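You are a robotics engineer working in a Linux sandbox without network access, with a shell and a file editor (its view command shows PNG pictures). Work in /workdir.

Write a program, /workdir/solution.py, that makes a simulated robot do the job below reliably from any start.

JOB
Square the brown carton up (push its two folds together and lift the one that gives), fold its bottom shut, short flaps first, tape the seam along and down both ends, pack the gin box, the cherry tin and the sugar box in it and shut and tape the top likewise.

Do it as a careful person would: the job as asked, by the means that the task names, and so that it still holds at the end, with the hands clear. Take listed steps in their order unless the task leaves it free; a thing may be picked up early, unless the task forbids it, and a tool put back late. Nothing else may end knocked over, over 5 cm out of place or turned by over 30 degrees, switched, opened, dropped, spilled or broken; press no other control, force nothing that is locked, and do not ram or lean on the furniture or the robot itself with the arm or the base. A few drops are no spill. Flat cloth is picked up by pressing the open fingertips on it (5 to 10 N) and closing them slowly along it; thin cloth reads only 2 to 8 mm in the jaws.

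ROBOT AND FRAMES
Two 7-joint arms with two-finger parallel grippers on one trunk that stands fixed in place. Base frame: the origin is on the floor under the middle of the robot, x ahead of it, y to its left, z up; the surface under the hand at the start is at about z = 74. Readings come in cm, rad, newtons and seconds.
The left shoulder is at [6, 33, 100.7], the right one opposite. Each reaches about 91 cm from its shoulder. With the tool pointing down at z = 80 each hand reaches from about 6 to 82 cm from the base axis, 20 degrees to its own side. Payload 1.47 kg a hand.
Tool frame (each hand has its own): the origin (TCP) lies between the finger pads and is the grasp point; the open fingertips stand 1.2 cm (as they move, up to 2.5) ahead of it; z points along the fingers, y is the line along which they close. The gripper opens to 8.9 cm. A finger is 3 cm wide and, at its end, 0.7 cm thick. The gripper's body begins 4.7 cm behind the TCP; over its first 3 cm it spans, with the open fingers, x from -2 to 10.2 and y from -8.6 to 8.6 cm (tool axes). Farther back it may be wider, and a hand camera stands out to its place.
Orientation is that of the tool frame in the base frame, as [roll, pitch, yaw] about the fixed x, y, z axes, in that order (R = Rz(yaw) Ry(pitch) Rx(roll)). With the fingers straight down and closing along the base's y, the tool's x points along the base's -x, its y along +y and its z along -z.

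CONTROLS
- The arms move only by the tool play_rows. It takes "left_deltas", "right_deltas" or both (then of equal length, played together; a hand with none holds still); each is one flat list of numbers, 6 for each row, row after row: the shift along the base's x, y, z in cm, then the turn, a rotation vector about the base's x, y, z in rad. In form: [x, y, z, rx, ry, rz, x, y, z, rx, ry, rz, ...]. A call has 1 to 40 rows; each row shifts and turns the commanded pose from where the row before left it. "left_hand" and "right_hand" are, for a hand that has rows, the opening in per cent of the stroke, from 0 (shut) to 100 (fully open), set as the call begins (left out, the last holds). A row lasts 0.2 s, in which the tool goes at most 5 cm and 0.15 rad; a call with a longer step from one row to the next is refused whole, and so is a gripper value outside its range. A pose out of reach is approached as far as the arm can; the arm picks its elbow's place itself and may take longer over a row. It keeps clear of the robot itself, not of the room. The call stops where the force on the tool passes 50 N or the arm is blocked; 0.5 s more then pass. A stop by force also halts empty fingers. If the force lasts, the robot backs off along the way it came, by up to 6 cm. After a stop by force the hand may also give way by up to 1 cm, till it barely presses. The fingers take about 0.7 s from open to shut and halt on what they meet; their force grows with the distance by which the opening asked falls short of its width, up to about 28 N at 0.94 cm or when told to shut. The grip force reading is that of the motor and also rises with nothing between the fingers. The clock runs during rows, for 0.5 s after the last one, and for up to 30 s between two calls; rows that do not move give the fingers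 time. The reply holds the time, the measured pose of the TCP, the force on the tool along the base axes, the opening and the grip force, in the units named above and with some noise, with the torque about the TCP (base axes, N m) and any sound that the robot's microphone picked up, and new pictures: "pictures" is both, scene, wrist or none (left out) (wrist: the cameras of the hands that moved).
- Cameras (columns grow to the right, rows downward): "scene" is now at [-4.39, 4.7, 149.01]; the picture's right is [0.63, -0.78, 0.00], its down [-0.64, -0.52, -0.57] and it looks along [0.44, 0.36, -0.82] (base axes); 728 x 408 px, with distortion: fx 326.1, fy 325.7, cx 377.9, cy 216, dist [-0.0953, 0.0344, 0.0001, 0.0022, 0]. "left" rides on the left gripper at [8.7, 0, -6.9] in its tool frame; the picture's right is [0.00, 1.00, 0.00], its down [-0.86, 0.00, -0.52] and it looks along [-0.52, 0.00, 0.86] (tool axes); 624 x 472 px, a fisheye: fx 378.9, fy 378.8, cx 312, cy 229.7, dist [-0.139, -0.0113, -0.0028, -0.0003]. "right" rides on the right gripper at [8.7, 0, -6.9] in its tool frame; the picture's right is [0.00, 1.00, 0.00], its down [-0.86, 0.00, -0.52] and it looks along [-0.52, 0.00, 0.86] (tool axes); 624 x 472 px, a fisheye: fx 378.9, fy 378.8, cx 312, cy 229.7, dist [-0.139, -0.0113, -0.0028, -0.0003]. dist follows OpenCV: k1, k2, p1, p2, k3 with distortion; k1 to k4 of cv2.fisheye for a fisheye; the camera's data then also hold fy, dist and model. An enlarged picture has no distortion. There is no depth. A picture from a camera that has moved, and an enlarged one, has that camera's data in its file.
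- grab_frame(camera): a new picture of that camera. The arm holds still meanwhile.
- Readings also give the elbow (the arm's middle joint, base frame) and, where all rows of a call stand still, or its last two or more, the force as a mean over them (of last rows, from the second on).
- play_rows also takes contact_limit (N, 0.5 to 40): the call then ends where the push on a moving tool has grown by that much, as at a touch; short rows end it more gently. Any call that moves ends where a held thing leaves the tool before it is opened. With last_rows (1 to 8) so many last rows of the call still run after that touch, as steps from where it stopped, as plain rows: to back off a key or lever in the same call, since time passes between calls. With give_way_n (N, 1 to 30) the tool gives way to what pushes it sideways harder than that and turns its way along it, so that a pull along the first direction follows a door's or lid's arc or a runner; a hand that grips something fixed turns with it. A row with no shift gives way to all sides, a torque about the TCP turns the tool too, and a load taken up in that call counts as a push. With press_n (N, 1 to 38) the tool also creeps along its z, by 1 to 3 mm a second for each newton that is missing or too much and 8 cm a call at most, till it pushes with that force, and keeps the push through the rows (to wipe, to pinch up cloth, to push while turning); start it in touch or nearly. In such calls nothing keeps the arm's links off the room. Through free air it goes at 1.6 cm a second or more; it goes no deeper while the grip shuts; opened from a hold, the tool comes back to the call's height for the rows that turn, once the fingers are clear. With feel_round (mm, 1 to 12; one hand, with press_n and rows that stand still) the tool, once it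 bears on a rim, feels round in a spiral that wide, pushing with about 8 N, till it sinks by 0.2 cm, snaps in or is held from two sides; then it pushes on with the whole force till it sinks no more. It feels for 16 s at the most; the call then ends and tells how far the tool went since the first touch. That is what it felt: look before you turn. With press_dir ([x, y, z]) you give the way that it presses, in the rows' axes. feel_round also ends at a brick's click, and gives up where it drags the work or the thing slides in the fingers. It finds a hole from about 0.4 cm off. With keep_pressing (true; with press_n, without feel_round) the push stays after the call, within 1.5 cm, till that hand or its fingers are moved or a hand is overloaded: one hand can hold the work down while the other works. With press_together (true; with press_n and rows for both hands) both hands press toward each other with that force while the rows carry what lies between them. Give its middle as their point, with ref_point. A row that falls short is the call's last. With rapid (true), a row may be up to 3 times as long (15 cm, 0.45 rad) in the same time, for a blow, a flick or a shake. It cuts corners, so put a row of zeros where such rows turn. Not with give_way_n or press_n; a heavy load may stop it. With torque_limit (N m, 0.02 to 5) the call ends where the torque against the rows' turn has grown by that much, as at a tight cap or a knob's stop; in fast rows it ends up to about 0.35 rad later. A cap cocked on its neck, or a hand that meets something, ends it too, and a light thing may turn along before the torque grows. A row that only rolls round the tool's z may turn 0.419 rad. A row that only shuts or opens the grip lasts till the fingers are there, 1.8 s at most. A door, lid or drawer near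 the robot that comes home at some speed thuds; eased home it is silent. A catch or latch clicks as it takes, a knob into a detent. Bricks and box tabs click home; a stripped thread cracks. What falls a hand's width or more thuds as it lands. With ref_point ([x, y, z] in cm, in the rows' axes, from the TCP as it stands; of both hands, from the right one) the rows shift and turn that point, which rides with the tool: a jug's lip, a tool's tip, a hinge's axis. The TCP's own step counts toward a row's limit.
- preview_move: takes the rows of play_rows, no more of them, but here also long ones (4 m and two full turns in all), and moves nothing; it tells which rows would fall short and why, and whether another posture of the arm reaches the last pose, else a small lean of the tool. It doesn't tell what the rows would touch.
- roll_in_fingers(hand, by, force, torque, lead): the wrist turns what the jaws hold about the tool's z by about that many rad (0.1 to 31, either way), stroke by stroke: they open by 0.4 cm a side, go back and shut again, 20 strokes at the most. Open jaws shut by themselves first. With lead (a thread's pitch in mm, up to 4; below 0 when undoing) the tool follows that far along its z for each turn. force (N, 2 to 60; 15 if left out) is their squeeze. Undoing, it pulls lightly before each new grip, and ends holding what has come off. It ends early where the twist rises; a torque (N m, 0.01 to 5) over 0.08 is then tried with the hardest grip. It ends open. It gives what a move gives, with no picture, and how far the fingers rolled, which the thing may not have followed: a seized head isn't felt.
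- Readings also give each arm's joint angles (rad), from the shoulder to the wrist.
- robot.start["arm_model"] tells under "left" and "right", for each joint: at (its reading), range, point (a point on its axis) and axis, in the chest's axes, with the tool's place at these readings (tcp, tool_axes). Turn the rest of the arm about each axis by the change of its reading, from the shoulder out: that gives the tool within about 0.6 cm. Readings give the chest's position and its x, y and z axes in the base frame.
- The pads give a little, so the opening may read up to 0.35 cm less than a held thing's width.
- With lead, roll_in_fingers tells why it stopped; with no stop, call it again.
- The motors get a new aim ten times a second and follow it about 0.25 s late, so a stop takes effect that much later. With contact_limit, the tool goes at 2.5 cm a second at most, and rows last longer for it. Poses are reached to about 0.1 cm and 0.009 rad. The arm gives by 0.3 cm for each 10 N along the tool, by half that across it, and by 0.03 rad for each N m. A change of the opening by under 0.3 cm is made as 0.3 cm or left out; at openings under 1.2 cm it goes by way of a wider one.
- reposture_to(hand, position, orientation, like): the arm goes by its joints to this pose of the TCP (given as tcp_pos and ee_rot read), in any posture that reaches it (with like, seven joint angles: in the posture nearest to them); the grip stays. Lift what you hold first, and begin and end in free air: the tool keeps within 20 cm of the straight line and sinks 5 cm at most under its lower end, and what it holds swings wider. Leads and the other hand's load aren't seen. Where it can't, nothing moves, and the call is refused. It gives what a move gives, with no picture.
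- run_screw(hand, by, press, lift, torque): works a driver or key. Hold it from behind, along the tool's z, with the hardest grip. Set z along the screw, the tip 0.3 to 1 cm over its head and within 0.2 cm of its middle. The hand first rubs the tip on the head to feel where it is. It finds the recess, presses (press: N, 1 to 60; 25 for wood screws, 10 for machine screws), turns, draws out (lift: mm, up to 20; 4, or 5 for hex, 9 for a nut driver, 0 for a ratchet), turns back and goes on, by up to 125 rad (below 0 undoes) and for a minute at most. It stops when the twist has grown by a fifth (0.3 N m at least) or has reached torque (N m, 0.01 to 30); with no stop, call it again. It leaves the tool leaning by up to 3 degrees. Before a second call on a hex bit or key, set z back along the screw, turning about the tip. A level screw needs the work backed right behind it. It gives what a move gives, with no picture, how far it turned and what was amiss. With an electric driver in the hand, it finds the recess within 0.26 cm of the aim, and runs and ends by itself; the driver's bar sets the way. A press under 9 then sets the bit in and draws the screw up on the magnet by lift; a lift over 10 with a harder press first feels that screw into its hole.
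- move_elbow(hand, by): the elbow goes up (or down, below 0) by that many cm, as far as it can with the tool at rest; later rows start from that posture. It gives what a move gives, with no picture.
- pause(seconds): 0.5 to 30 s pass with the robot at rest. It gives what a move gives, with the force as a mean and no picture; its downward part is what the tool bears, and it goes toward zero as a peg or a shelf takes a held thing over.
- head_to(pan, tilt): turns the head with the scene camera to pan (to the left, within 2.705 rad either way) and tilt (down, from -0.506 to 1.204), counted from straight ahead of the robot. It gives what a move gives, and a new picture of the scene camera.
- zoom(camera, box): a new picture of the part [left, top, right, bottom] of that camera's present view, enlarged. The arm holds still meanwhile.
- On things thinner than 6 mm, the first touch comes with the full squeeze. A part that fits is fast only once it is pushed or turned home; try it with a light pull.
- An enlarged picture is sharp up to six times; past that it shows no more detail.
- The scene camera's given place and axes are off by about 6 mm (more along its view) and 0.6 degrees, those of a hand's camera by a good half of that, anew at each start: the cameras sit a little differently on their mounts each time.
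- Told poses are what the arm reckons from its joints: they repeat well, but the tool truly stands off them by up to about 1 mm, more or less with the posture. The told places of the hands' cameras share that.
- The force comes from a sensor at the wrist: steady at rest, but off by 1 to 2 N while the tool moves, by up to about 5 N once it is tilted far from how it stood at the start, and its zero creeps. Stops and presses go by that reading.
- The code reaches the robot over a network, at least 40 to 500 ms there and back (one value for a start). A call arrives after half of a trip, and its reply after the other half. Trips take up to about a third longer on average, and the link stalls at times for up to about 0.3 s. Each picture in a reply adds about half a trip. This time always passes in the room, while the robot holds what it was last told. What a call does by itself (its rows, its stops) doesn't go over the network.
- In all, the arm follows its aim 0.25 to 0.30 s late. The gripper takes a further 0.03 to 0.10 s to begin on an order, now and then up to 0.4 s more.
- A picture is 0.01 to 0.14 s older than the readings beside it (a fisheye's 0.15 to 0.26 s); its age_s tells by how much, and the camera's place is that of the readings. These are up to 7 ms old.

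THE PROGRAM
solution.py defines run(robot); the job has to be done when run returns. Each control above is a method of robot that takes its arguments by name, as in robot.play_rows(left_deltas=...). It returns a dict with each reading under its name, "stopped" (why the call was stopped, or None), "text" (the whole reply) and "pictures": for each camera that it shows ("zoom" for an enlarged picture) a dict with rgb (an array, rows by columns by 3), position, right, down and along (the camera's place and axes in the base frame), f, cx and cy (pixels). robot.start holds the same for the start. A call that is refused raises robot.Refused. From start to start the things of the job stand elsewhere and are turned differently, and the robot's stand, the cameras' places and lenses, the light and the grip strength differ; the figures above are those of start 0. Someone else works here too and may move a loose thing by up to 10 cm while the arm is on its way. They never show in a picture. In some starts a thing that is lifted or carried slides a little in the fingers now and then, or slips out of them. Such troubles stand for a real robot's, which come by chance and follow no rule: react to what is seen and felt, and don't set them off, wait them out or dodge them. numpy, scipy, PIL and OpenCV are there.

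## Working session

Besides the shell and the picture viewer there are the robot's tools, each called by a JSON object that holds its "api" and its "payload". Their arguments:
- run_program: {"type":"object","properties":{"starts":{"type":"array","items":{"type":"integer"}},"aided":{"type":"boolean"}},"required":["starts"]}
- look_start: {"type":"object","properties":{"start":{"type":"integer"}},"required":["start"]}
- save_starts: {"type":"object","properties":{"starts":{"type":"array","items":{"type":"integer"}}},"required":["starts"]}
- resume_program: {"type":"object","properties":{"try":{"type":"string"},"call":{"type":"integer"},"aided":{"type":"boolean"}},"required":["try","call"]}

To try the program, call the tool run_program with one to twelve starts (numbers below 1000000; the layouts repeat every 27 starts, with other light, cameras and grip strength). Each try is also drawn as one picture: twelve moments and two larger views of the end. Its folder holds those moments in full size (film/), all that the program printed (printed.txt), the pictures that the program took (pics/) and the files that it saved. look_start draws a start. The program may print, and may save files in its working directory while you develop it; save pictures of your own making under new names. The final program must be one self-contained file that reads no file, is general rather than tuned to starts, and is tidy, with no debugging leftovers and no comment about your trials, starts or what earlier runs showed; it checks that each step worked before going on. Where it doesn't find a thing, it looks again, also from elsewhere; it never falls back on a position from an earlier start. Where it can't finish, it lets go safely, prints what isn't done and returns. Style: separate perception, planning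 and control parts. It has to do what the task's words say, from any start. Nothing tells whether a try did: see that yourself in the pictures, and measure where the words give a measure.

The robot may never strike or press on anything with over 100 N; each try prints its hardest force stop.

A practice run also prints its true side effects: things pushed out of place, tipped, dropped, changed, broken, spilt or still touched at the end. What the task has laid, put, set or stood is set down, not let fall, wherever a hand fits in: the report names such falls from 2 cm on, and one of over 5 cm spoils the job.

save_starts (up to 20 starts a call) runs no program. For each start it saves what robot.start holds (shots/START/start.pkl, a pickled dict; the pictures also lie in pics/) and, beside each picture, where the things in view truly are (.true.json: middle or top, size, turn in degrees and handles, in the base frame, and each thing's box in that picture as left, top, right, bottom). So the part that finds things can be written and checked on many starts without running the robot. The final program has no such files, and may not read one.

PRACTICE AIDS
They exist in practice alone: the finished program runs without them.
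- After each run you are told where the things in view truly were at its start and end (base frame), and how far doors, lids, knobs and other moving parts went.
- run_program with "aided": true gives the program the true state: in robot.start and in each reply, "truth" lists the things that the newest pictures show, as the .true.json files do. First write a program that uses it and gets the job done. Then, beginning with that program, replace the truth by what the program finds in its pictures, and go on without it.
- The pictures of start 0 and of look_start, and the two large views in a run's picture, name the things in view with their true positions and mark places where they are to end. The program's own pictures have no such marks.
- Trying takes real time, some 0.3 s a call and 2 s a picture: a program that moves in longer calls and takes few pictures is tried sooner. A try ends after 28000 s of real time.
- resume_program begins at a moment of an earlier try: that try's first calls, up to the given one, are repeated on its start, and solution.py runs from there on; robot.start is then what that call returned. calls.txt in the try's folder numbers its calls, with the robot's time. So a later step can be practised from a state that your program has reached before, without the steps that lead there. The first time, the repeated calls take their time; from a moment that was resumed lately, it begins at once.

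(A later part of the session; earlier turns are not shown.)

```bash
cd /workdir; cat src/p2_arm.py; cat src/p3_plan.py
```

```text
# ================================================================ planning: free room and arm postures

@dataclass
class Bulk:
    """A box with rounded corners that stands on the table; it may lean toward its x by so many degrees."""
    spot: Spot
    half: tuple
    top: float
    rounding: float = 0.0
    lean: float = 0.0

    def distance(self, points):
        p = self.spot.local(points)
        out = np.abs(p @ turn(Y, self.lean)[:, :2]) - self.half
        aside = np.linalg.norm(np.maximum(out, 0), axis=-1) + np.minimum(out.max(-1), 0) - self.rounding
        return np.maximum(aside, p[..., 2] - self.top)


@dataclass
class Balls:
    centres: np.ndarray
    radii: np.ndarray
    top = 0.0    # there is no use in going over them

    def distance(self, points):
        return (np.linalg.norm(points[..., None, :] - self.centres, axis=-1) - self.radii).min(-1)


def bulks(things):
    """What the goods and the tape gun take up where they lie."""
    out = []
    for name, spot in things.items():
        if name == GUN:
            roll, nose = (Spot(*spot.world(p)[:2], spot.yaw) for p in (ROLL, (16, -2.5, 0)))
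            out += [Bulk(spot, (6.8, 1), 4.4), Bulk(roll, (0, 0), 5.7, 5.3), Bulk(nose, (9.5, 2.5), 5.9)]
        else:
            length, width, height = GOODS[name]
            rounding = width / 2 if length == width else 0
            out.append(Bulk(spot, (length / 2 - rounding, width / 2 - rounding), height, rounding))
    return out


def fixtures(room):
    """The leaflet and the window."""
    return [Bulk(Spot(*room.leaflet.world((6, 0, 0))[:2], room.leaflet.yaw), (6, LEAFLET + 1), 27, lean=25),
            Bulk(Spot(50, room.left + 50.5, 0), (150, 50), 200)]


def clearance(points, obstacles):
    return min((bulk.distance(points).min() for bulk in obstacles), default=np.inf)


@dataclass
class Load:
    """What a hand holds, in its tool frame: balls round it (place, radius), and the side that may not point down."""
    balls: list
    top: np.ndarray


LIGHT_LOAD = Load([], -Z)


class Arm:
    """Kinematics of one arm, on many postures at once."""

    def __init__(self, start, hand):
        model = start['arm_model'][hand]
        chest, origin = np.array(start['chest axes']).T, np.array(start['chest position'])
        self.rest = np.array(model['at'])
        self.low, self.high = np.array(model['range']).T
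        self.points = np.array(model['point']) @ chest.T + origin
        self.axes = np.array([unit(a) for a in model['axis']]) @ chest.T
        self.tcp = chest @ model['tcp'] + origin
        tool = chest @ np.array(model['tool_axes']).T
        self.tool = frame(tool[:, 2], tool[:, 0])
        self.skew = [np.cross(np.eye(3), a) for a in self.axes]
        self.side, self.load = SIDES[hand], LIGHT_LOAD

    def forward(self, q):
        spin, shift = np.tile(np.eye(3), (len(q), 1, 1)), np.zeros((len(q), 3))
        points, axes = np.empty((2, len(q), 7, 3))
        for i, (point, skew) in enumerate(zip(self.points, self.skew)):
            points[:, i], axes[:, i] = spin @ point + shift, spin @ self.axes[i]
            d = (q[:, i] - self.rest[i])[:, None, None]
            spin = spin @ (np.eye(3) + np.sin(d) * skew + (1 - np.cos(d)) * (skew @ skew))
            shift = points[:, i] - spin @ point
        return spin @ self.tcp + shift, spin @ self.tool, points, axes

    def solve(self, pose, q, rounds):
        """Least joint motion to the pose; gives the postures and how far each falls short."""
        for _ in range(rounds):
            p, tool, points, axes = self.forward(q)
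            miss = np.hstack([(pose[0] - p) / 30, rotvec(pose[1] @ tool.transpose(0, 2, 1))])
            jt = np.concatenate([np.cross(axes, p[:, None] - points) / 30, axes], axis=2)
            step = (jt @ np.linalg.solve(jt.transpose(0, 2, 1) @ jt + 1e-4 * np.eye(6), miss[..., None]))[..., 0]
            step *= 0.3 / np.maximum(np.abs(step).max(1, keepdims=True), 0.3)
            q = np.clip(q + step, self.low, self.high)
        return q, 30 * np.abs(miss).max(1)

    def balls(self, q):
        """Centres and radii of balls that hold the links, and of those that hold the hand."""
        p, tool, points, axes = self.forward(q)
        shoulder, upper, elbow, wrist = (points[:, i] for i in (1, 2, 3, 4))
        fore = wrist + axes[:, 4] * np.sum(axes[:, 4] * (elbow - wrist), 1, keepdims=True)
        out = axes[:, 3] * self.side    # the forearm is cranked to this side
        links = [(elbow + out * 7, 6), (fore + (wrist - fore) * 0.27 + out * 7, 6), (elbow - out * 2, 6)]
        links += [(upper, 7), ((shoulder + upper) / 2, 8)]
        links += [(wrist + axes[:, 5] * s, 5.5) for s in (-3.5, 3.5)]
        links += [(fore + (wrist - fore) * s, 6) for s in (0.25, 0.5, 0.75)]
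        links += [(p - tool[:, :, 2] * s, 5) for s in (22, 27)]
        parts = [((0, 3, 0), 2.5), ((0, -3, 0), 2.5), ((0, 5.5, -6), 3.2), ((0, -5.5, -6), 3.2),
                 ((8.5, 0, -7.5), 3.2), ((-3, 0, -16), 5), ((0, 0, -12), 5)]
        hand = [(p + tool @ np.array(place, float), r) for place, r in parts + self.load.balls]
        return [(np.stack([c for c, _ in group], 1), np.array([r for _, r in group])) for group in (links, hand)]

    def clearance(self, q, obstacles):
        """Free room (cm) between each posture and the obstacles."""
        return np.min([(bulk.distance(centres) - radii).min(1) for centres, radii in self.balls(q) for bulk in obstacles], 0)

    def margin(self, q, room):
        """Free room (cm) round each posture, joint limits counted in."""
        (links, radii), (hand, hand_radii) = self.balls(q)
        every, all_radii = np.concatenate([links, hand], 1), np.r_[radii, hand_radii]
        leaflet, window = (bulk.distance(every) - all_radii + 0.5 for bulk in fixtures(room))
        mast = np.hypot(every[..., 0] + 8, every[..., 1]) - all_radii - 6
        table = links[..., 2] - radii - TABLE - 6
        limits = 25 * np.minimum(q - self.low, self.high - q)
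        stretch = 25 * (q[:, 3:4] - 0.35)
        upset = 25 * (self.forward(q)[1][:, 2:] @ self.load.top + 0.25)
        return np.concatenate([window, leaflet, mast, table, limits, stretch, upset], 1).min(1)

    def follow(self, q, way, room):
        """The least margin while each posture follows the way in straight lines, and where it ends."""
        worst = self.margin(q, room)
        for a, b in zip(way, way[1:]):
            distance, angle = gap(a, b)
            count = int(max(distance / 3, angle / 0.12)) + 1
            for k in range(1, count + 1):
                before, (q, short) = q, self.solve(between(a, b, k / count), q, 3)
                calm = 15 * (0.6 - np.abs(q - before).max(1))
                worst = np.minimum.reduce([worst, calm, np.where(short > 0.3, -20 - short, self.margin(q, room))])
        return worst, q

    def postures(self, pose):
        """Postures that reach the pose, with the elbow in many places."""
        toward = np.radians(bearing(pose[0] - pose[1][:, 2] * 25 - self.points[0]))
        seeds = [[toward + swing, pitch, -swing, 1.8, 0, 1.2, roll] for swing in np.linspace(-1.2, 1.2, 7)
                 for pitch in (-0.4, 0.5) for roll in (-2, 0, 2)]
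        q, short = self.solve(pose, np.array(seeds), 40)
        return q[short < 0.05]

    def best_posture(self, way, room, now=None, obstacles=()):
        """The posture at the way's first pose that leaves most room: on the way, and on the swing to it from now."""
        q = self.postures(way[0])
        if not len(q):
            return -99.0, -99.0, None
        on_way = self.follow(q, way, room)[0]
        on_swing, cost = np.full(len(q), np.inf), np.abs(q[:, [2, 4]]) @ (1.0, 0.4)
        if now is not None:
            allowed = max(0.0, 3 - self.margin(now[None], room)[0])
            for share in np.linspace(0.06, 0.94, 15):
                passing = now + (q - now) * share
                on_swing = np.minimum.reduce([on_swing, self.margin(passing, room) + allowed,
                                              self.clearance(passing, obstacles)])
            cost += 0.1 * np.abs(q - now).sum(1)
        best = np.argmax(np.minimum(np.minimum(on_way, on_swing), 6) - cost)
        return on_way[best], on_swing[best], q[best]


# ================================================================ planning: poses of the hands
# A plan is a dict of stages, in their order; a stage gives each hand that moves in it a list of poses.

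STROKE = 8.9
SIDES = {'left': 1, 'right': -1}
PARK = {'left': (np.array([23.0, 32.0, 116.0]), frame(-Z, heading(-15))),
        'right': (np.array([23.0, -33.0, 116.0]), frame(-Z, heading(15)))}


def ways_of(plan):
    return {hand: [pose for stage in plan.values() for pose in stage.get(hand, ())]
            for hand in HANDS if any(hand in stage for stage in plan.values())}


def both(pose, values):
    """A stage in which each hand goes through pose(hand, value)."""
    return {hand: [pose(hand, value) for value in values] for hand in HANDS}


def ahead(width):
    """How far the fingertips stand ahead of the TCP."""
    return np.sqrt(30.25 - (width / 2 - 0.87) ** 2) - 3


def hand_points(pose, width):
    """Corners of the fingers, knuckles, body and camera."""
    knuckle = [np.interp(width, (0, 3.5, 6.3, 8.9), v) for v in ((5.1, 6.7, 7.8, 8.6), (-4, -4.7, -5.6, -6.8))]
    parts = [block((4.6, 10.2, 0), (0, 0, -4.7)), block((7.4, 8.4, 0), (0, 0, -15.5)),
             block((2.3, 3.4, 3.7), (-4.65, 0, -10.15)), block((3.3, 3.6, 3.2), (8.95, 0, -8.1))]
    for side in (1, -1):
        parts += [block((breadth, 1.3, 3), (0, side * (width / 2 + 0.65), ahead(width) - 2.4)) for breadth in (1, 3)]
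        parts += [block((3, 0.6, 0), (0, side * (width / 2 + 0.3), ahead(width))),
                  block((1.4, 0, 0), (0, side * knuckle[0], knuckle[1]))]
    return pose[0] + np.vstack(parts) @ pose[1].T


def pointing(spot, hand, lean, pitch):
    """Where the fingers point: down, pitched forward, with the hand leaning out to its own side."""
    return (spot.along * sin(pitch) - Z * cos(pitch)) * cos(lean) - spot.across * SIDES[hand] * sin(lean)


def outward(spot, hand, lean, pitch):
    return frame(pointing(spot, hand, lean, pitch), spot.across * SIDES[hand])


def touch(point, tool, width=0.0, x=0.0, y=0.0):
    """The pose that has the fingertips' place (x, y) at the point."""
    return point - tool @ (x, y, ahead(width)), tool


def stand(point, tool, width=0.0, y=0.0):
    """The pose that has the fingertips' lower edge at the point's height."""
    return touch(point + Z * 1.5 * abs(tool[2, 0]), tool, width, y=y)


def raised(pose, rise, top):
    """The pose raised by up to rise, toward having the fingers at the height top, and drawn in if it is far out."""
    by = np.clip(top - hand_points(pose, 4)[:, 2].min(), 0, rise)
    return shifted(pose, (Z - X * np.interp(pose[0][0], (48, 58), (0, 0.4))) * by)


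@dataclass
class Swing:
    """A move by the joints, from the start pose to the end pose in the posture; margin is the room that it leaves."""
    margin: float
    start: tuple
    end: tuple
    posture: np.ndarray


def plan_swing(arm, pose, now, way, room, obstacles):
    """A swing to the start of the way: straight there if that is clear of the obstacles, else higher up."""
    top, options = TABLE + max(bulk.top for bulk in obstacles) + 6, []
    for rise in (0, 8, 16):
        start, end = raised(pose, rise, top), raised(way[0], rise, top)
        on_rise, q = arm.follow(now[None], [pose, start], room)
        on_way, on_swing, posture = arm.best_posture([end] + way, room, q[0], obstacles)
        lost = max(0.0, min(arm.margin(now[None], room)[0], 1) - on_rise[0])
        options.append(Swing(min(on_way + 1, on_swing - lost), start, end, posture))
        if options[-1].margin > min(2.0, on_way):
            break
    return max(options, key=lambda swing: swing.margin)


def plan_route(arm, pose, now, way, room, obstacles, resting):
    """One swing to the start of the way or, if that leaves more room, two by way of the resting pose."""
    direct = plan_swing(arm, pose, now, way, room, obstacles)
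    if direct.margin < 1:
        out = plan_swing(arm, pose, now, [resting], room, obstacles)
        back = plan_swing(arm, resting, out.posture, way, room, obstacles)
        if min(out.margin, back.margin) > direct.margin + 0.7:
            return [out, back]
    return [direct]


def lifted(pose, top):
    """The pose raised straight up till the fingers are at the height top, if they are lower."""
    return shifted(pose, Z * max(0.0, top - hand_points(pose, 4)[:, 2].min()))


def relieved(pose, force):
    """The pose moved a little away from what pushes on it from the side."""
    push = at_height(force, 0)
    return shifted(pose, unit(push) * 2 if np.linalg.norm(push) > 5 else 0)


def look_pose(points, room, bearing_of_camera, obstacles):
    x, y, _ = np.mean(points, 0)
    height = max(29, 10 + max(bulk.top for bulk in obstacles))
    return np.array([np.clip(x, 35, 55), min(y, room.left - 16), TABLE + height]), frame(-Z, heading(bearing_of_camera))


def plan_slide(spot, target, pitch):
    """Both hands press on the flat carton and slide it to the target."""
    def pose(hand, at, height):
        return stand(at.world((-2, 14 * SIDES[hand], height)), frame(pointing(at, hand, 8, pitch), at.along))
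    return dict(over=both(lambda hand, _: pose(hand, spot, 14), [0]),
                near=both(lambda hand, _: pose(hand, spot, 5), [0]),
                down=both(lambda hand, _: pose(hand, spot, 1.4), [0]),
                slide=both(lambda hand, share: pose(hand, spot.toward(target, share), 1.0), (0.25, 0.5, 0.75, 1)),
                up=both(lambda hand, _: pose(hand, target, 14), [0]))


def plan_square(shape, spot, pitch, sink=0.0):
    """The hands push the folds together and the right one lifts its fold. It then bears down on that fold, by sink,
    so that the carton cannot slide, and bends the walls on to their stop, from where they spring back to square."""
    first = shape.angle

    def left(angle, inward, height=0.0):
        lean = max(10, angle - 54)
        tool = frame(pointing(spot, 'left', lean, 0), spot.along)
        return touch(spot.world((0, FOLD - pushed(first, angle) - inward, 0.05 + 1.2 * sin(lean) + height)), tool, y=0.6)

    def right(angle, inward, height=0.0):
        lean, radius = np.interp(angle, (50, 80), (1, -12)), WALL - sink
        tool = frame(pointing(spot, 'right', lean, 0), spot.along) @ turn(Y, pitch * min(angle / 100, 1))
        hinge = WALL - FOLD - pushed(first, angle)
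        fold = spot.world((0, hinge - radius * cos(angle) + inward, 0.7 + radius * sin(angle) + height))
        return touch(fold + tool[:, 2] * 0.85, tool, y=-0.6)

    def open_by(height):
        return dict(left=[left(first, -1.2, height + 14 * sin(first) * (height > 5))], right=[right(first, -1.2, height)])

    def squeeze(angles):
        return dict(left=[left(a, squeezed(a)) for a in angles],
< truncated lines 315-358 >
...f the flap on the hand's side, with the flap bent inward by the angle; lift is out of its outer face."""
    out = spot.across * SIDES[hand]
    hinge = shape.middle(spot) + out * shape.half[1] + Z * (SHORT_HINGE if shape.half[1] == LONG else LONG_HINGE)
    return hinge + (Z * cos(angle) - out * sin(angle)) * radius + (Z * sin(angle) + out * cos(angle)) * lift


def flap_stages(pose, angles, back):
    """The hands bend their flaps through the angles, let them spring back along their arc and leave."""
    return dict(over=both(lambda hand, a: shifted(pose(hand, a), Z * 5), angles[:1]), down=both(pose, angles[:1]),
                bend=both(pose, angles[1:]), back=both(pose, back),
                up=both(lambda hand, a: shifted(pose(hand, a), Z * 6), back[-1:]))


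def plan_short_flaps(shape, spot, pitch, deepest):
    def pose(hand, angle):
        point = on_flap(shape, spot, hand, angle, 6, 0.2) - spot.along * pitch / 10
        return touch(point, outward(spot, hand, 8.5, pitch), x=-1.1)
    return flap_stages(pose, (-25, 0, 20, 40, 60, 75, 90, deepest - 10, deepest), (deepest - 12, 85, 65))


def plan_long_flaps(shape, spot, pitch):
    def pose(hand, angle):
        tool = outward(spot, hand, 28, pitch)
        if angle < 62:
            return touch(on_flap(shape, spot, hand, angle, 7, SKIN), tool, x=-1.45)
        return touch(on_flap(shape, spot, hand, angle, 4.1, SKIN), tool, x=1.45)
    return flap_stages(pose, (-18, 0, 15, 30, 45, 61.9, 75, 90, 98), (80, 61.9, 45, 30))


def plan_pin(shape, spot):
    """The open left hand spans the gap between the short flaps and holds both down."""
    def stage(*heights):
        return dict(left=[touch(shape.middle(spot) + spot.across * 3.5 + Z * (SHORT_HINGE + height),
                                outward(spot, 'left', 12, 0), STROKE, x=1.45) for height in heights])
    return dict(over=stage(12), near=stage(3), down=stage(-0.6), up=stage(12))


def plan_long_flap(shape, spot, hand, pitch, sink=0.0):
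    """One hand takes a long flap round by its edge. It bears down on it, by sink, so that the carton cannot slide."""
    def pose(angle, height=0.0):
        tool = outward(spot, hand, np.interp(angle, (0, 62), (10, 28)), pitch)
        radius, place = (FLAP, 0) if angle < 62 else (6.5, 1.45)
        point = on_flap(shape, spot, hand, angle, radius, SKIN) - spot.along * 7
        return touch(point + Z * (height - sink * np.interp(angle, (15, 60), (1, 0))), tool, x=place)
    return dict(over={hand: [pose(0, 4)]}, down={hand: [pose(0, 0.2)]},
                bend={hand: [pose(angle) for angle in (10, 20, 30, 40, 50, 60, 75, 91)]},
                back={hand: [pose(75), pose(60, 0.3), pose(45, 0.8)]}, up={hand: [pose(45, 6)]})


def plan_turn(shape, spot, target, pitch):
    """The right hand pinches the flap that is to end on the right and turns the carton to the target."""
    def pose(share, lift):
        at = spot.toward(target, share)
        tool = frame(pointing(at, 'right', 0, pitch), at.along)
        return touch(on_flap(shape, at, 'right', 0, FLAP - 2.4, 0) + Z * lift, tool)
    return dict(over=dict(right=[pose(0, 6)]), down=dict(right=[pose(0, 0)]),
                turn=dict(right=[pose(share, 0.5) for share in np.linspace(0, 1, 9)] + [pose(1, 0)]),
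                up=dict(right=[pose(1, 6)]))


def plan_hold(shape, spot, pitch):
    """The left hand holds both long flaps down at the near end; later, the carton beside the seam."""
    def seam(height, width):
        tool = frame(pointing(spot, 'left', 0, pitch), spot.along)
        return stand(spot.world((-9.7, 0, shape.top + height)), tool, width)

    def side(height):
        tool = frame(pointing(spot, 'left', 27, pitch / 2), spot.along)
        return stand(spot.world((-1, 6.2, shape.top + height)), tool, y=-0.6)
    return dict(over=dict(left=[seam(9, 6)]), down=dict(left=[seam(5.5, 6), seam(2, 6)]), shut=dict(left=[seam(0, 4)]),
                lift=dict(left=[seam(3, 4)]), aside=dict(left=[side(3), side(0.6)]), up=dict(left=[side(8)]))


GRASP, GRASP_AXES = np.array([4.4, 0, -0.2]), frame((1, 0, -1), (1, 0, 1))    # the hand, from the gun's handle
GUN_LOAD = Load([(((13, 2.6, 0) - GRASP) @ GRASP_AXES, 5.5), (((22, -2.5, 0) - GRASP) @ GRASP_AXES, 3.5)], Z @ GRASP_AXES)
ROLLER, ROLLER_RADIUS = np.array([23.6, -3.3, 0.3]), 1.1


def gun_axes(spot, lean):
    """The gun nose down over the seam, with its handle leaning toward the robot."""
    nose = spot.along * sin(lean) - Z * cos(lean)
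    return np.column_stack([nose, np.cross(nose, spot.across), -spot.across])


def gun_give(axes):
    """How far the roller gives way (cm) for each newton on it."""
    return axes @ np.diag([0.03, 0.22, 0.22]) @ axes.T


def gun_pose(roller, axes):
    """The hand's pose that has the roller at its place; a leaning gun sags under its own weight."""
    sag = -0.7 * axes[2, 1] * axes[:, 1]
    return roller - sag + axes @ (GRASP - ROLLER), axes @ GRASP_AXES


@dataclass
class Mark:
    """A place on the roller's way: the card's point and normal, the gun's axes and how hard it presses."""
    point: np.ndarray
    normal: np.ndarray
    axes: np.ndarray
    force: float

    def hovering(self, off, by=np.zeros(3)):
        return gun_pose(self.point + self.normal * (ROLLER_RADIUS + off) + by, self.axes)

    def pressing(self, error):
        return self.hovering(0, error - gun_give(self.axes) @ self.normal * self.force)


def seam_track(shape, spot):
    """The roller's way up the far wall, along the seam and down the near wall, where the gun tilts to cut."""
    end = LONG + SKIN

    def mark(along, depth, slope, lean, force):
        return Mark(spot.world((along, 0, shape.top - depth)), spot.along * cos(slope) + Z * sin(slope),
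                    gun_axes(spot, lean), force)
    return dict(far_wall=[mark(end, depth, 0, 7, 4.3) for depth in (5.4, 3, 0.7)],
                far_edge=[mark(end, 0.3, 0, 7, 4.3), mark(end - 0.25, 0.2, 30, 8, 4.5), mark(end - 0.25, 0.15, 60, 10, 5)],
                start=[mark(end - 0.6, 0, 90, 12, 7), mark(9.5, 0, 90, 12, 8), mark(6.5, 0, 90, 12, 8)],
                seam=[mark(3, 0, 90, 20, 6), mark(-2, 0, 90, 32, 5.5), mark(-7, 0, 90, 44, 5), mark(1 - end, 0, 90, 50, 5)],
                near_edge=[mark(0.6 - end, 0, 105, 50, 5), mark(-0.15 - end, 0.6, 110, 50, 4.5),
                           mark(-0.2 - end, 0.75, 135, 50, 4.3), mark(-0.15 - end, 0.8, 160, 50, 4.3)],
                near_wall=[mark(-end, depth, 180, 50, 4.3) for depth in (1.1, 2.4, 3.9, 5.4)],
                cut=[mark(-end, 5.2, 180, lean, 3.2) for lean in (45, 42, 39, 36, 33)]
                + [mark(-end, 4.6, 180, lean, 4.3) for lean in (42, 37, 32, 28)])


def plan_gun(gun, room):
    """The right hand takes the tape gun up, or lays it down."""
    def stage(*heights):
        axes = np.column_stack([gun.along, gun.across, Z]) @ GRASP_AXES
        return dict(right=[(gun.world(GRASP + Z * (2.9 + height)), axes) for height in heights])
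    high = shifted(stage(22)['right'][0], X * min(0, room.back - 20 - gun.world(GRASP)[0]))
    return dict(over=dict(right=[high] + stage(10)['right']), near=stage(6), down=stage(0.7),
                up=dict(right=stage(3, 10)['right'] + [high]))


def plan_tape(shape, spot):
    """The right hand carries the tape gun over the carton, from beside it and back to there."""
    track = seam_track(shape, spot)
    first, last, aside = track['far_wall'][0], track['cut'][2], spot.across * -15
    beside = first.point - first.normal * 3 + aside + Z * 12
    stages = dict(slanted=[gun_pose(beside, track['near_wall'][0].axes)], upright=[gun_pose(beside, first.axes)],
                  above=[first.hovering(2, Z * 8)], enter=[first.hovering(1.5, Z * 4), first.hovering(1.0)],
                  tape=[mark.hovering(0) for mark in (track['start'][0], *track['seam'][::3], track['near_wall'][-1], last)],
                  leave=[last.hovering(2.5), last.hovering(2.5, Z * 11), last.hovering(-10, aside + Z * 12)])
    return {name: dict(right=way) for name, way in stages.items()}


def hand_at_gun(gun):
    return Bulk(Spot(*gun.world((-3, 0, 0))[:2], gun.yaw), (12, 6.5), 30)


def tape_targets(room, things):
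    """Places for taping, the likeliest first: far from the robot the seam has to point at the right shoulder's side."""
    obstacles = bulks(things) + [hand_at_gun(things[GUN])]
    x = max(room.front + 11.5, min(50, room.back - 20))
    y, yaw = np.interp(x, (42, 54, 62), (10, 4, -4)), (51 - x) * 1.2
    targets = [Spot(x, y + dy, yaw + swing) for dy in (0, -3, 3, -6, 6, 9, 12) for swing in (0, -8, 8)]
    return [t for t in targets if clearance(t.world(footprint(LONG, SHORT)), obstacles) > 3] or targets


def footprint(along, across):
    return np.array([(x, y, 0.5) for x in np.linspace(-along, along, 14) for y in np.linspace(-across, across, 21)])


def flat_target(spot, room, obstacles):
    """Where the flat carton has to lie for the hands to have room at its folds."""
    rim = footprint(13.1, FOLD)
    origin = Spot(0, 0, 0)
    down = plan_square(FLAT, origin, 0)['down']
    hands = origin.local(np.vstack([hand_points(down['left'][0], 0), hand_points(down['right'][0], 0)]))
    room_now = min(clearance(spot.world(rim), obstacles), 1.0)
    best_x = max(room.front + 8, min(48, room.back - 18))

    def worth(target):
        way = min(clearance(spot.toward(target, share).world(rim), obstacles) for share in (0.25, 0.5, 0.75, 1))
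        return (min(clearance(target.world(hands), obstacles), 2) + 5 * min(way - room_now, 0)
                - 0.1 * max(abs(target.x - best_x) - 3, 0) - 0.03 * max(abs(target.yaw) - 8, 0)
                - 0.01 * target.distance(spot) - 0.2 * (target is not spot))

    return max([spot] + [Spot(x, spot.y + dy, spot.yaw * share) for x in np.linspace(spot.x, best_x, 4)
                         for dy in range(-8, 9) for share in (1, 0.6, 0.3, 0)], key=worth)


# How each good is held: how far off its middle, and how far the hand leans toward its camera.
HOLDS = {'gin box': (-1.4, 0), 'cherry tin': (0, 22), 'sugar box': (1.5, 0)}
# Their places on the carton's floor (along, across, bearing of the camera), in the order of packing.
# The hand fits between the carton's walls only aslant, which sets this pattern.
SLOTS = {'gin box': (-0.9, 0.7, 228), 'cherry tin': (-7.75, 2.25, -36), 'sugar box': (6.6, -2.6, 135)}
MIRRORS = (-1, 1), (-1, -1), (1, 1), (1, -1)    # the ways round in which it can lie
GRIPS = {GUN: 2.2, **{name: size[1] for name, size in GOODS.items()}}    # the opening that each thing reads
REACHES = {None: 3, GUN: 20, **dict.fromkeys(GOODS, 5)}                  # and how far down from the fingers it may reach
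FLOOR, CARRY = 0.72, 23.5    # heights over the table: the carton's floor, and the foot of a good on its way in


def hold_pose(name, spot, height=0.0):
    """The left hand round a good, with its camera toward the spot's x."""
    offset, lean = HOLDS[name]
    tool = frame(-Z * cos(lean) - spot.along * sin(lean), spot.along)
    return touch(spot.world((offset, 0, 1.6 + sin(lean) + height)) + tool[:, 2] * 0.7, tool, GOODS[name][1])


def grasps(name, spot, obstacles, needed):
    """The ways round in which the open hand has the needed room at a good, the handiest first."""
    length, width, _ = GOODS[name]
    yaws = range(-150, 180, 20) if length == width else (spot.yaw, spot.yaw + 180)
    spots = [Spot(spot.x, spot.y, wrap(yaw)) for yaw in sorted(yaws, key=lambda yaw: abs(wrap(yaw + 60)))]
    return [s for s in spots if clearance(hand_points(hold_pose(name, s), width + 1.5), obstacles) > needed]


def plan_pick(name, grasp):
    high = hold_pose(name, Spot(min(grasp.x, 60), grasp.y - 2, grasp.yaw), CARRY)
    return dict(over=dict(left=[high, hold_pose(name, grasp, 9)]), near=dict(left=[hold_pose(name, grasp, 4.2)]),
                down=dict(left=[hold_pose(name, grasp)]), up=dict(left=[hold_pose(name, grasp, 9), high]))


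def slot(name, spot, mirror):
    along, across, camera = SLOTS[name]
    flip = np.array([*mirror, 0])
    return Spot(*spot.world(flip * (along, across, 0))[:2], spot.yaw + bearing(flip * heading(camera)))


def plan_place(name, spot, mirror):
    """A good goes in a little nearer to the middle than its place, and moves over just above the other goods."""
    place = slot(name, spot, mirror)
    entry = Spot(*(place.foot - spot.along * 0.12 * spot.local(place.foot)[0])[:2], place.yaw)

    def stage(*stops):
        return dict(left=[hold_pose(name, at, height) for at, height in stops])
    return dict(over=stage((entry, CARRY)), near=stage((entry, 19.5)),
                down=stage((entry, 7), (place, 5.2), (place, FLOOR - 0.1)), up=stage((place, CARRY)))


def plan_drag(name, spot, target, lean, pitch):
    """The left hand, with its slim side toward the window, presses on a good and slides it to the target."""
    tool = frame(pointing(Spot(0, 0, 0), 'right', lean, pitch), -Y)
    corner = -np.sign(tool[2, :2]) * (1.45, 0.5)

    def pose(share, height):
        return touch(spot.toward(target, share).foot + Z * (GOODS[name][2] + height), tool, x=corner[0], y=corner[1])
    shares = np.linspace(0, 1, 2 + int(spot.distance(target) / 6))[1:]
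    return dict(over=dict(left=[shifted(pose(0, 20), X * min(0, 64 - spot.x) - Y * 3), pose(0, 8)]),
                near=dict(left=[pose(0, 3)]), down=dict(left=[pose(0, 0.4)]),
                slide=dict(left=[pose(share, 0) for share in shares]), up=dict(left=[pose(1, 8), pose(1, 20)]))


def drag_targets(name, spot, room, obstacles):
    """The places in easy reach to which a good can slide in a straight line, the nearest first."""
    length, width, _ = GOODS[name]
    rim = drum(width / 2, 0, Z) if length == width else footprint(length / 2, width / 2)
    needed = min(clearance(spot.world(rim), obstacles) - 0.1, 0.8)
    targets = [Spot(x, y, spot.yaw) for x in np.arange(room.front + 6, 75, 2.0) for y in room.left - np.arange(10, 30, 2.0)]
    for target in sorted(targets, key=spot.distance):
        way = np.vstack([spot.toward(target, share).world(rim) for share in np.linspace(0.1, 1, 10)])
        if spot.distance(target) > 3 and clearance(way, obstacles) > needed:
            hand = hand_points(plan_drag(name, spot, target, 14, 16)['slide']['left'][-1], 0)
            if clearance(hand, obstacles) > 0.5:
                yield target


def clear_target(x, y, half, obstacles):
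    """The place nearest to (x, y), along y, where the carton leaves the hands room beside it."""
    targets = [Spot(x, y + dy, 0) for dy in (0, 3, -3, 6, -6, 9, -9)]
    return max(targets, key=lambda target: min(clearance(target.world(footprint(*half)), obstacles), 5))


def folding_target(room, obstacles):
    return clear_target(max(room.front + 9, 46), room.left - 46, (SHORT, LONG), obstacles)


def packing_target(room, obstacles):
    return clear_target(max(room.front + 10, min(46, room.back - 21)), room.left - 42, (LONG, SHORT), obstacles)
```

```bash
cd /workdir; cat src/p4_control.py; sed -n 140,192p src/p3_plan.py
```

```text
# ================================================================ control

class Hands:
    """Moves the two hands and keeps track of the poses that they are told to hold."""

    def __init__(self, robot):
        self.robot, self.reply = robot, robot.start
        self.arms = {hand: Arm(robot.start, hand) for hand in HANDS}
        self.aim = {hand: self.pose(hand) for hand in HANDS}
        self.room = Room(front=20.0, left=max(45.0, self.pose('left')[0][1] + 8), leaflet=Spot(62, 15, 0))
        self.held, self.sounds = dict.fromkeys(HANDS), ''

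    def pose(self, hand):
        return (np.array(self.reply[hand + '_tcp_pos'], float),
                Rotation.from_euler('xyz', self.reply[hand + '_ee_rot']).as_matrix())

    def force(self, hand):
        return np.array(self.reply[hand + '_wrist_force'], float)

    def forces(self):
        return {hand: self.force(hand) for hand in HANDS}

    def squeeze(self, across, zero):
        """The lesser of the forces with which the two hands push toward each other."""
        return min((self.force(hand) - zero[hand]) @ across * SIDES[hand] for hand in HANDS)

    def width(self, hand):
        return self.reply[hand + '_gripper_width']

    def joints(self, hand):
        return np.array(self.reply[hand + '_joint angles'], float)

    def balls(self, hands=HANDS, wider=1.0):
        """Balls that hold the arms as they stand."""
        groups = [group for hand in hands for group in self.arms[hand].balls(self.joints(hand)[None])]
        return Balls(np.vstack([centres[0] for centres, _ in groups]), np.hstack([radii for _, radii in groups]) + wider)

    def note(self, hand, name):
        """Notes what the hand holds from now on."""
        self.held[hand], self.arms[hand].load = name, GUN_LOAD if name == GUN else LIGHT_LOAD

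    def holds(self, hand):
        """The name of what the hand holds, unless that has slipped out."""
        if self.held[hand] and abs(self.width(hand) - GRIPS[self.held[hand]]) > 0.7:
            self.note(hand, None)
        return self.held[hand]

    def heard(self, sound):
        """Whether the sound came since this was last asked."""
        sounds, self.sounds = self.sounds, ''
        return sound in sounds

    def call(self, control, **arguments):
        try:
            self.reply = getattr(self.robot, control)(**arguments)
        except self.robot.Refused as refusal:
            raise Trouble(f'a move was refused: {refusal}')
        self.sounds += ' '.join(line for line in self.reply['text'].split('\n') if 'heard' in line)

    def wait(self, seconds):
        self.call('pause', seconds=seconds)

    def rows(self, ways, step, turn_step):
        """Cuts the ways into rows, as many for one hand as for the other; and gives the leg that each row is in."""
        now, rows, legs = dict(self.aim), {hand: [] for hand in ways}, []
        for leg, poses in enumerate(zip(*ways.values())):
            deltas = {hand: np.r_[pose[0] - now[hand][0], rotvec(pose[1] @ now[hand][1].T)]
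                      for hand, pose in zip(ways, poses)}
            count = max(max(np.linalg.norm(d[:3]) / step, np.linalg.norm(d[3:]) / turn_step) for d in deltas.values())
            count = max(1, int(np.ceil(count - 1e-6)))
            legs += [leg] * count
            for hand, pose in zip(ways, poses):
                rows[hand] += [deltas[hand] / count] * count
                now[hand] = pose
        return rows, legs

    def move(self, ways, step=3.0, turn_step=0.14, rest=0, grip=None, carrying=False, **options):
        """The hands go through their lists of poses in step. False if a touch ended the move."""
        rows, legs = self.rows(ways, step, turn_step)
        rows = {hand: np.array(r + [np.zeros(6)] * rest) for hand, r in rows.items()}
        for hand, width in (grip or {}).items():
            options[hand + '_hand'] = float(np.clip(width / STROKE * 100, 0, 100))
        for first in range(0, len(legs) + rest, 40):
            part = {hand + '_deltas': r[first:first + 40].ravel().round(5).tolist() for hand, r in rows.items()}
            self.call('play_rows', **part, **options)
            stopped = self.reply['stopped'] or ('out of reach' if 'commanded pose' in self.reply['text'] else None)
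            if not stopped:
                continue
            self.aim = {hand: self.pose(hand) for hand in HANDS}
            log('STOP', self.reply['stopped'] or self.reply['text'][-400:]); show(self, 'at')
            if 'as much as was asked' in stopped:
                return False
            parted = re.search(r'row (\d+) \((\w+) hand\): the held thing left', stopped)
            if not parted or carrying or self.held[parted[2]]:
                raise Trouble(f'a move did not get to its end: {stopped}')
            # The fingers have only parted from card that they were pressing on.
            leg = legs[min(first + int(parted[1]), len(legs)) - 1]
            return self.move({hand: way[leg:] for hand, way in ways.items()}, step, turn_step, rest, **options)
        self.aim.update({hand: way[-1] for hand, way in ways.items()})
        return True

    def ease(self, ways, limit=8, slack=0.5, **options):
        """Goes slowly, and no further than to something that is in the way; that may lie slack from the end."""
        if not self.move(ways, contact_limit=limit, **options):
            if max(gap(self.aim[hand], way[-1])[0] for hand, way in ways.items()) > slack:
                raise Trouble('something is in the way of a hand')

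    def grip(self, hand, width):
        """Opens or shuts the fingers where they are; gives the opening that they reach."""
        self.move({hand: [self.aim[hand]]}, grip={hand: width}, rest=4)
        return self.width(hand)

    def press(self, hands, way, force, reach, zero=None):
        """Steps along the way till each hand pushes with the force; gives how far each went."""
        zero, gone = zero or self.forces(), dict.fromkeys(hands, 0.0)
        while True:
            missing = {hand: force + (self.force(hand) - zero[hand]) @ way for hand in hands}
            steps = {hand: min(lack / 28, 0.3) if lack > 1.5 else 0.0 for hand, lack in missing.items()}
            if not any(steps.values()):
                return gone
            gone = {hand: gone[hand] + steps[hand] for hand in hands}
            if max(gone.values()) > reach:
                raise Trouble('there was nothing to press on')
            self.move({hand: [shifted(self.aim[hand], way * steps[hand])] for hand in hands})

    def drag(self, ways, force):
        """Presses down with the force and goes along the level ways."""
        zero = self.forces()
        for poses in zip(*ways.values()):
            self.press(ways, -Z, force, 2.0, zero)
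            self.move({hand: [(at_height(place, self.aim[hand][0][2]), tool)]
                       for hand, (place, tool) in zip(ways, poses)}, step=1.2)
            show(self, 'drag')

    def margin(self, ways):
        """The least free room (cm) that the arms have on the ways, each in its best posture."""
        return min(self.arms[hand].best_posture(way, self.room)[0] for hand, way in ways.items())

    def can_follow(self, hand, way):
        """Whether the arm, as it stands, can follow the way in straight lines."""
        rows = self.rows({hand: way}, np.inf, np.inf)[0][hand]
        return 'every row is in reach' in self.robot.preview_move(**{hand + '_deltas': np.ravel(rows).tolist()})['text']

    def reposture(self, hand, pose, posture):
        """Goes by the joints to the pose, in the posture; if the robot finds no way to that, in one of its choice."""
        goal = dict(hand=hand, position=pose[0].tolist(), orientation=Rotation.from_matrix(pose[1]).as_euler('xyz').tolist())
        try:
            self.call('reposture_to', like=posture.tolist(), **goal)
        except Trouble:
            log('The posture was refused', hand, self.joints(hand), posture)
            self.call('reposture_to', **goal)
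        self.aim[hand] = self.pose(hand)
        if self.reply['stopped']:
            raise Trouble(f'a move did not get to its end: {self.reply["stopped"]}')

    def swing(self, hand, way, obstacles):
        """Goes by the joints to the way's first pose, in a posture from which the whole way can be followed."""
        other = self.balls([h for h in HANDS if h != hand], -2)
        route = plan_route(self.arms[hand], self.aim[hand], self.joints(hand), way, self.room, obstacles + [other], PARK[hand])
        for swing in route:
            swung(hand, swing.margin, swing.posture, len(route))
            if swing.margin < -3:
                raise Trouble(f'the {hand} arm has no posture for its next move')
            if gap(swing.start, self.aim[hand])[0] > 0.3:
                self.move({hand: [swing.start]}, step=4)
            self.reposture(hand, swing.end, swing.posture)
        if gap(self.aim[hand], way[0])[0] > 0.3:
            self.move({hand: way[:1]}, step=4)


class Roller:
    """Rolls the tape gun along marks with their forces, and learns from these how far off the roller is."""

    def __init__(self, hands, weights):
        self.hands, self.error = hands, np.zeros(3)
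        self.weights = weights    # (the gun's axes, the force read in free air) for two leans

    def force(self, axes):
        (first, first_force), (last, last_force) = self.weights
        share = (axes[2, 1] - first[2, 1]) / (last[2, 1] - first[2, 1])
        return self.hands.force('right') - first_force - (last_force - first_force) * share

    def run(self, marks):
        self.hands.move(dict(right=[mark.pressing(self.error) for mark in marks]), step=0.8, turn_step=0.06)
        rolled(self, marks[-1])

    def feel(self, marks):
        """Stops at each mark till the roller presses as it should. False if it never did at one of them."""
        return all([any(self.adjust(mark) for _ in range(8)) for mark in marks])

    def adjust(self, mark):
        self.run([mark])
        lack = mark.force - self.force(mark.axes) @ mark.normal
        self.error = self.error - mark.normal * 0.7 * lack * (mark.normal @ gun_give(mark.axes) @ mark.normal)
        return -0.4 * mark.force < lack < mark.force - 3.6



    def open_by(height):
        return dict(left=[left(first, -1.2, height + 14 * sin(first) * (height > 5))], right=[right(first, -1.2, height)])

    def squeeze(angles):
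        return dict(left=[left(a, squeezed(a)) for a in angles],
                    right=[right(a, squeezed(a), min(40 - a, 0) / 100) for a in angles])

    return dict(over=open_by(13), near=open_by(4.5), down=open_by(0), push=squeeze([first]),
                lift=squeeze([a for a in (6, 12, 20, 30, 40, 50, 60, 70) if a > first] + [80]),
                leave=dict(left=[left(80, -2, 1), left(80, -5, 16)]),
                bend=dict(right=[right(a, 0, -0.4) for a in (85, 90, 100, 110, 120, 128, 136)]),
                back=dict(right=[right(a, -1, 1.2 + sink) for a in (125, 112, 100, 90)] + [right(80, -4, 7 + sink)]))


def squeezed(angle):
    """How far each hand aims past its fold."""
    return np.interp(angle, (12, 30, 40, 50, 80), (1.6, 0.8, 0.8, 0.65, 0.15))


def pushed(first, angle):
    """How far the left hand pushes the carton toward the right one while the walls rise from first to the angle."""
    return 11 * (cos(first) - cos(min(angle, 80)))


def squared_spot(shape, spot):
    return Spot(*spot.world((0, FOLD + 1 - pushed(shape.angle, 80) - 12, 0))[:2], spot.yaw)


def plan_tip(shape, spot, target, pitch):
    """Both hands clamp the carton from the sides, tip it a quarter turn forward and set it down at the target."""
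    def pose(hand, share, gap_to_wall, lift=0.0):
        at = spot.toward(target, share)
        points = (shape.points - Z * shape.height) @ turn(Y, 90 * share).T
        point = at.world((0, SIDES[hand] * (shape.half[1] + SKIN + gap_to_wall), lift - points[:, 2].min()))
        return touch(point, outward(at, hand, 24, pitch - 90 * share), CLAMP, x=-1.5)
    return dict(over=both(lambda hand, _: pose(hand, 0, 4, 12), [0]),
                down=both(lambda hand, _: pose(hand, 0, 1.5), [0]),
                clamp=both(lambda hand, _: pose(hand, 0, -0.6), [0]),
                turn=both(lambda hand, share: pose(hand, share, -0.6, 1.5), np.linspace(0, 1, 10)),
                lower=both(lambda hand, _: pose(hand, 1, -0.6, 0.05), [0]),
                release=both(lambda hand, _: pose(hand, 1, 1.0, 0.05), [0]),
                up=both(lambda hand, _: pose(hand, 1, 5, 7), [0]))


CLAMP = 5.0


def on_flap(shape, spot, hand, angle, radius, lift):
    """A point of the flap on the hand's side, with the flap bent inward by the angle; lift is out of its outer face."""
    out = spot.across * SIDES[hand]
    hinge = shape.middle(spot) + out * shape.half[1] + Z * (SHORT_HINGE if shape.half[1] == LONG else LONG_HINGE)
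    return hinge + (Z * cos(angle) - out * sin(angle)) * radius + (Z * sin(angle) + out * cos(angle)) * lift
```

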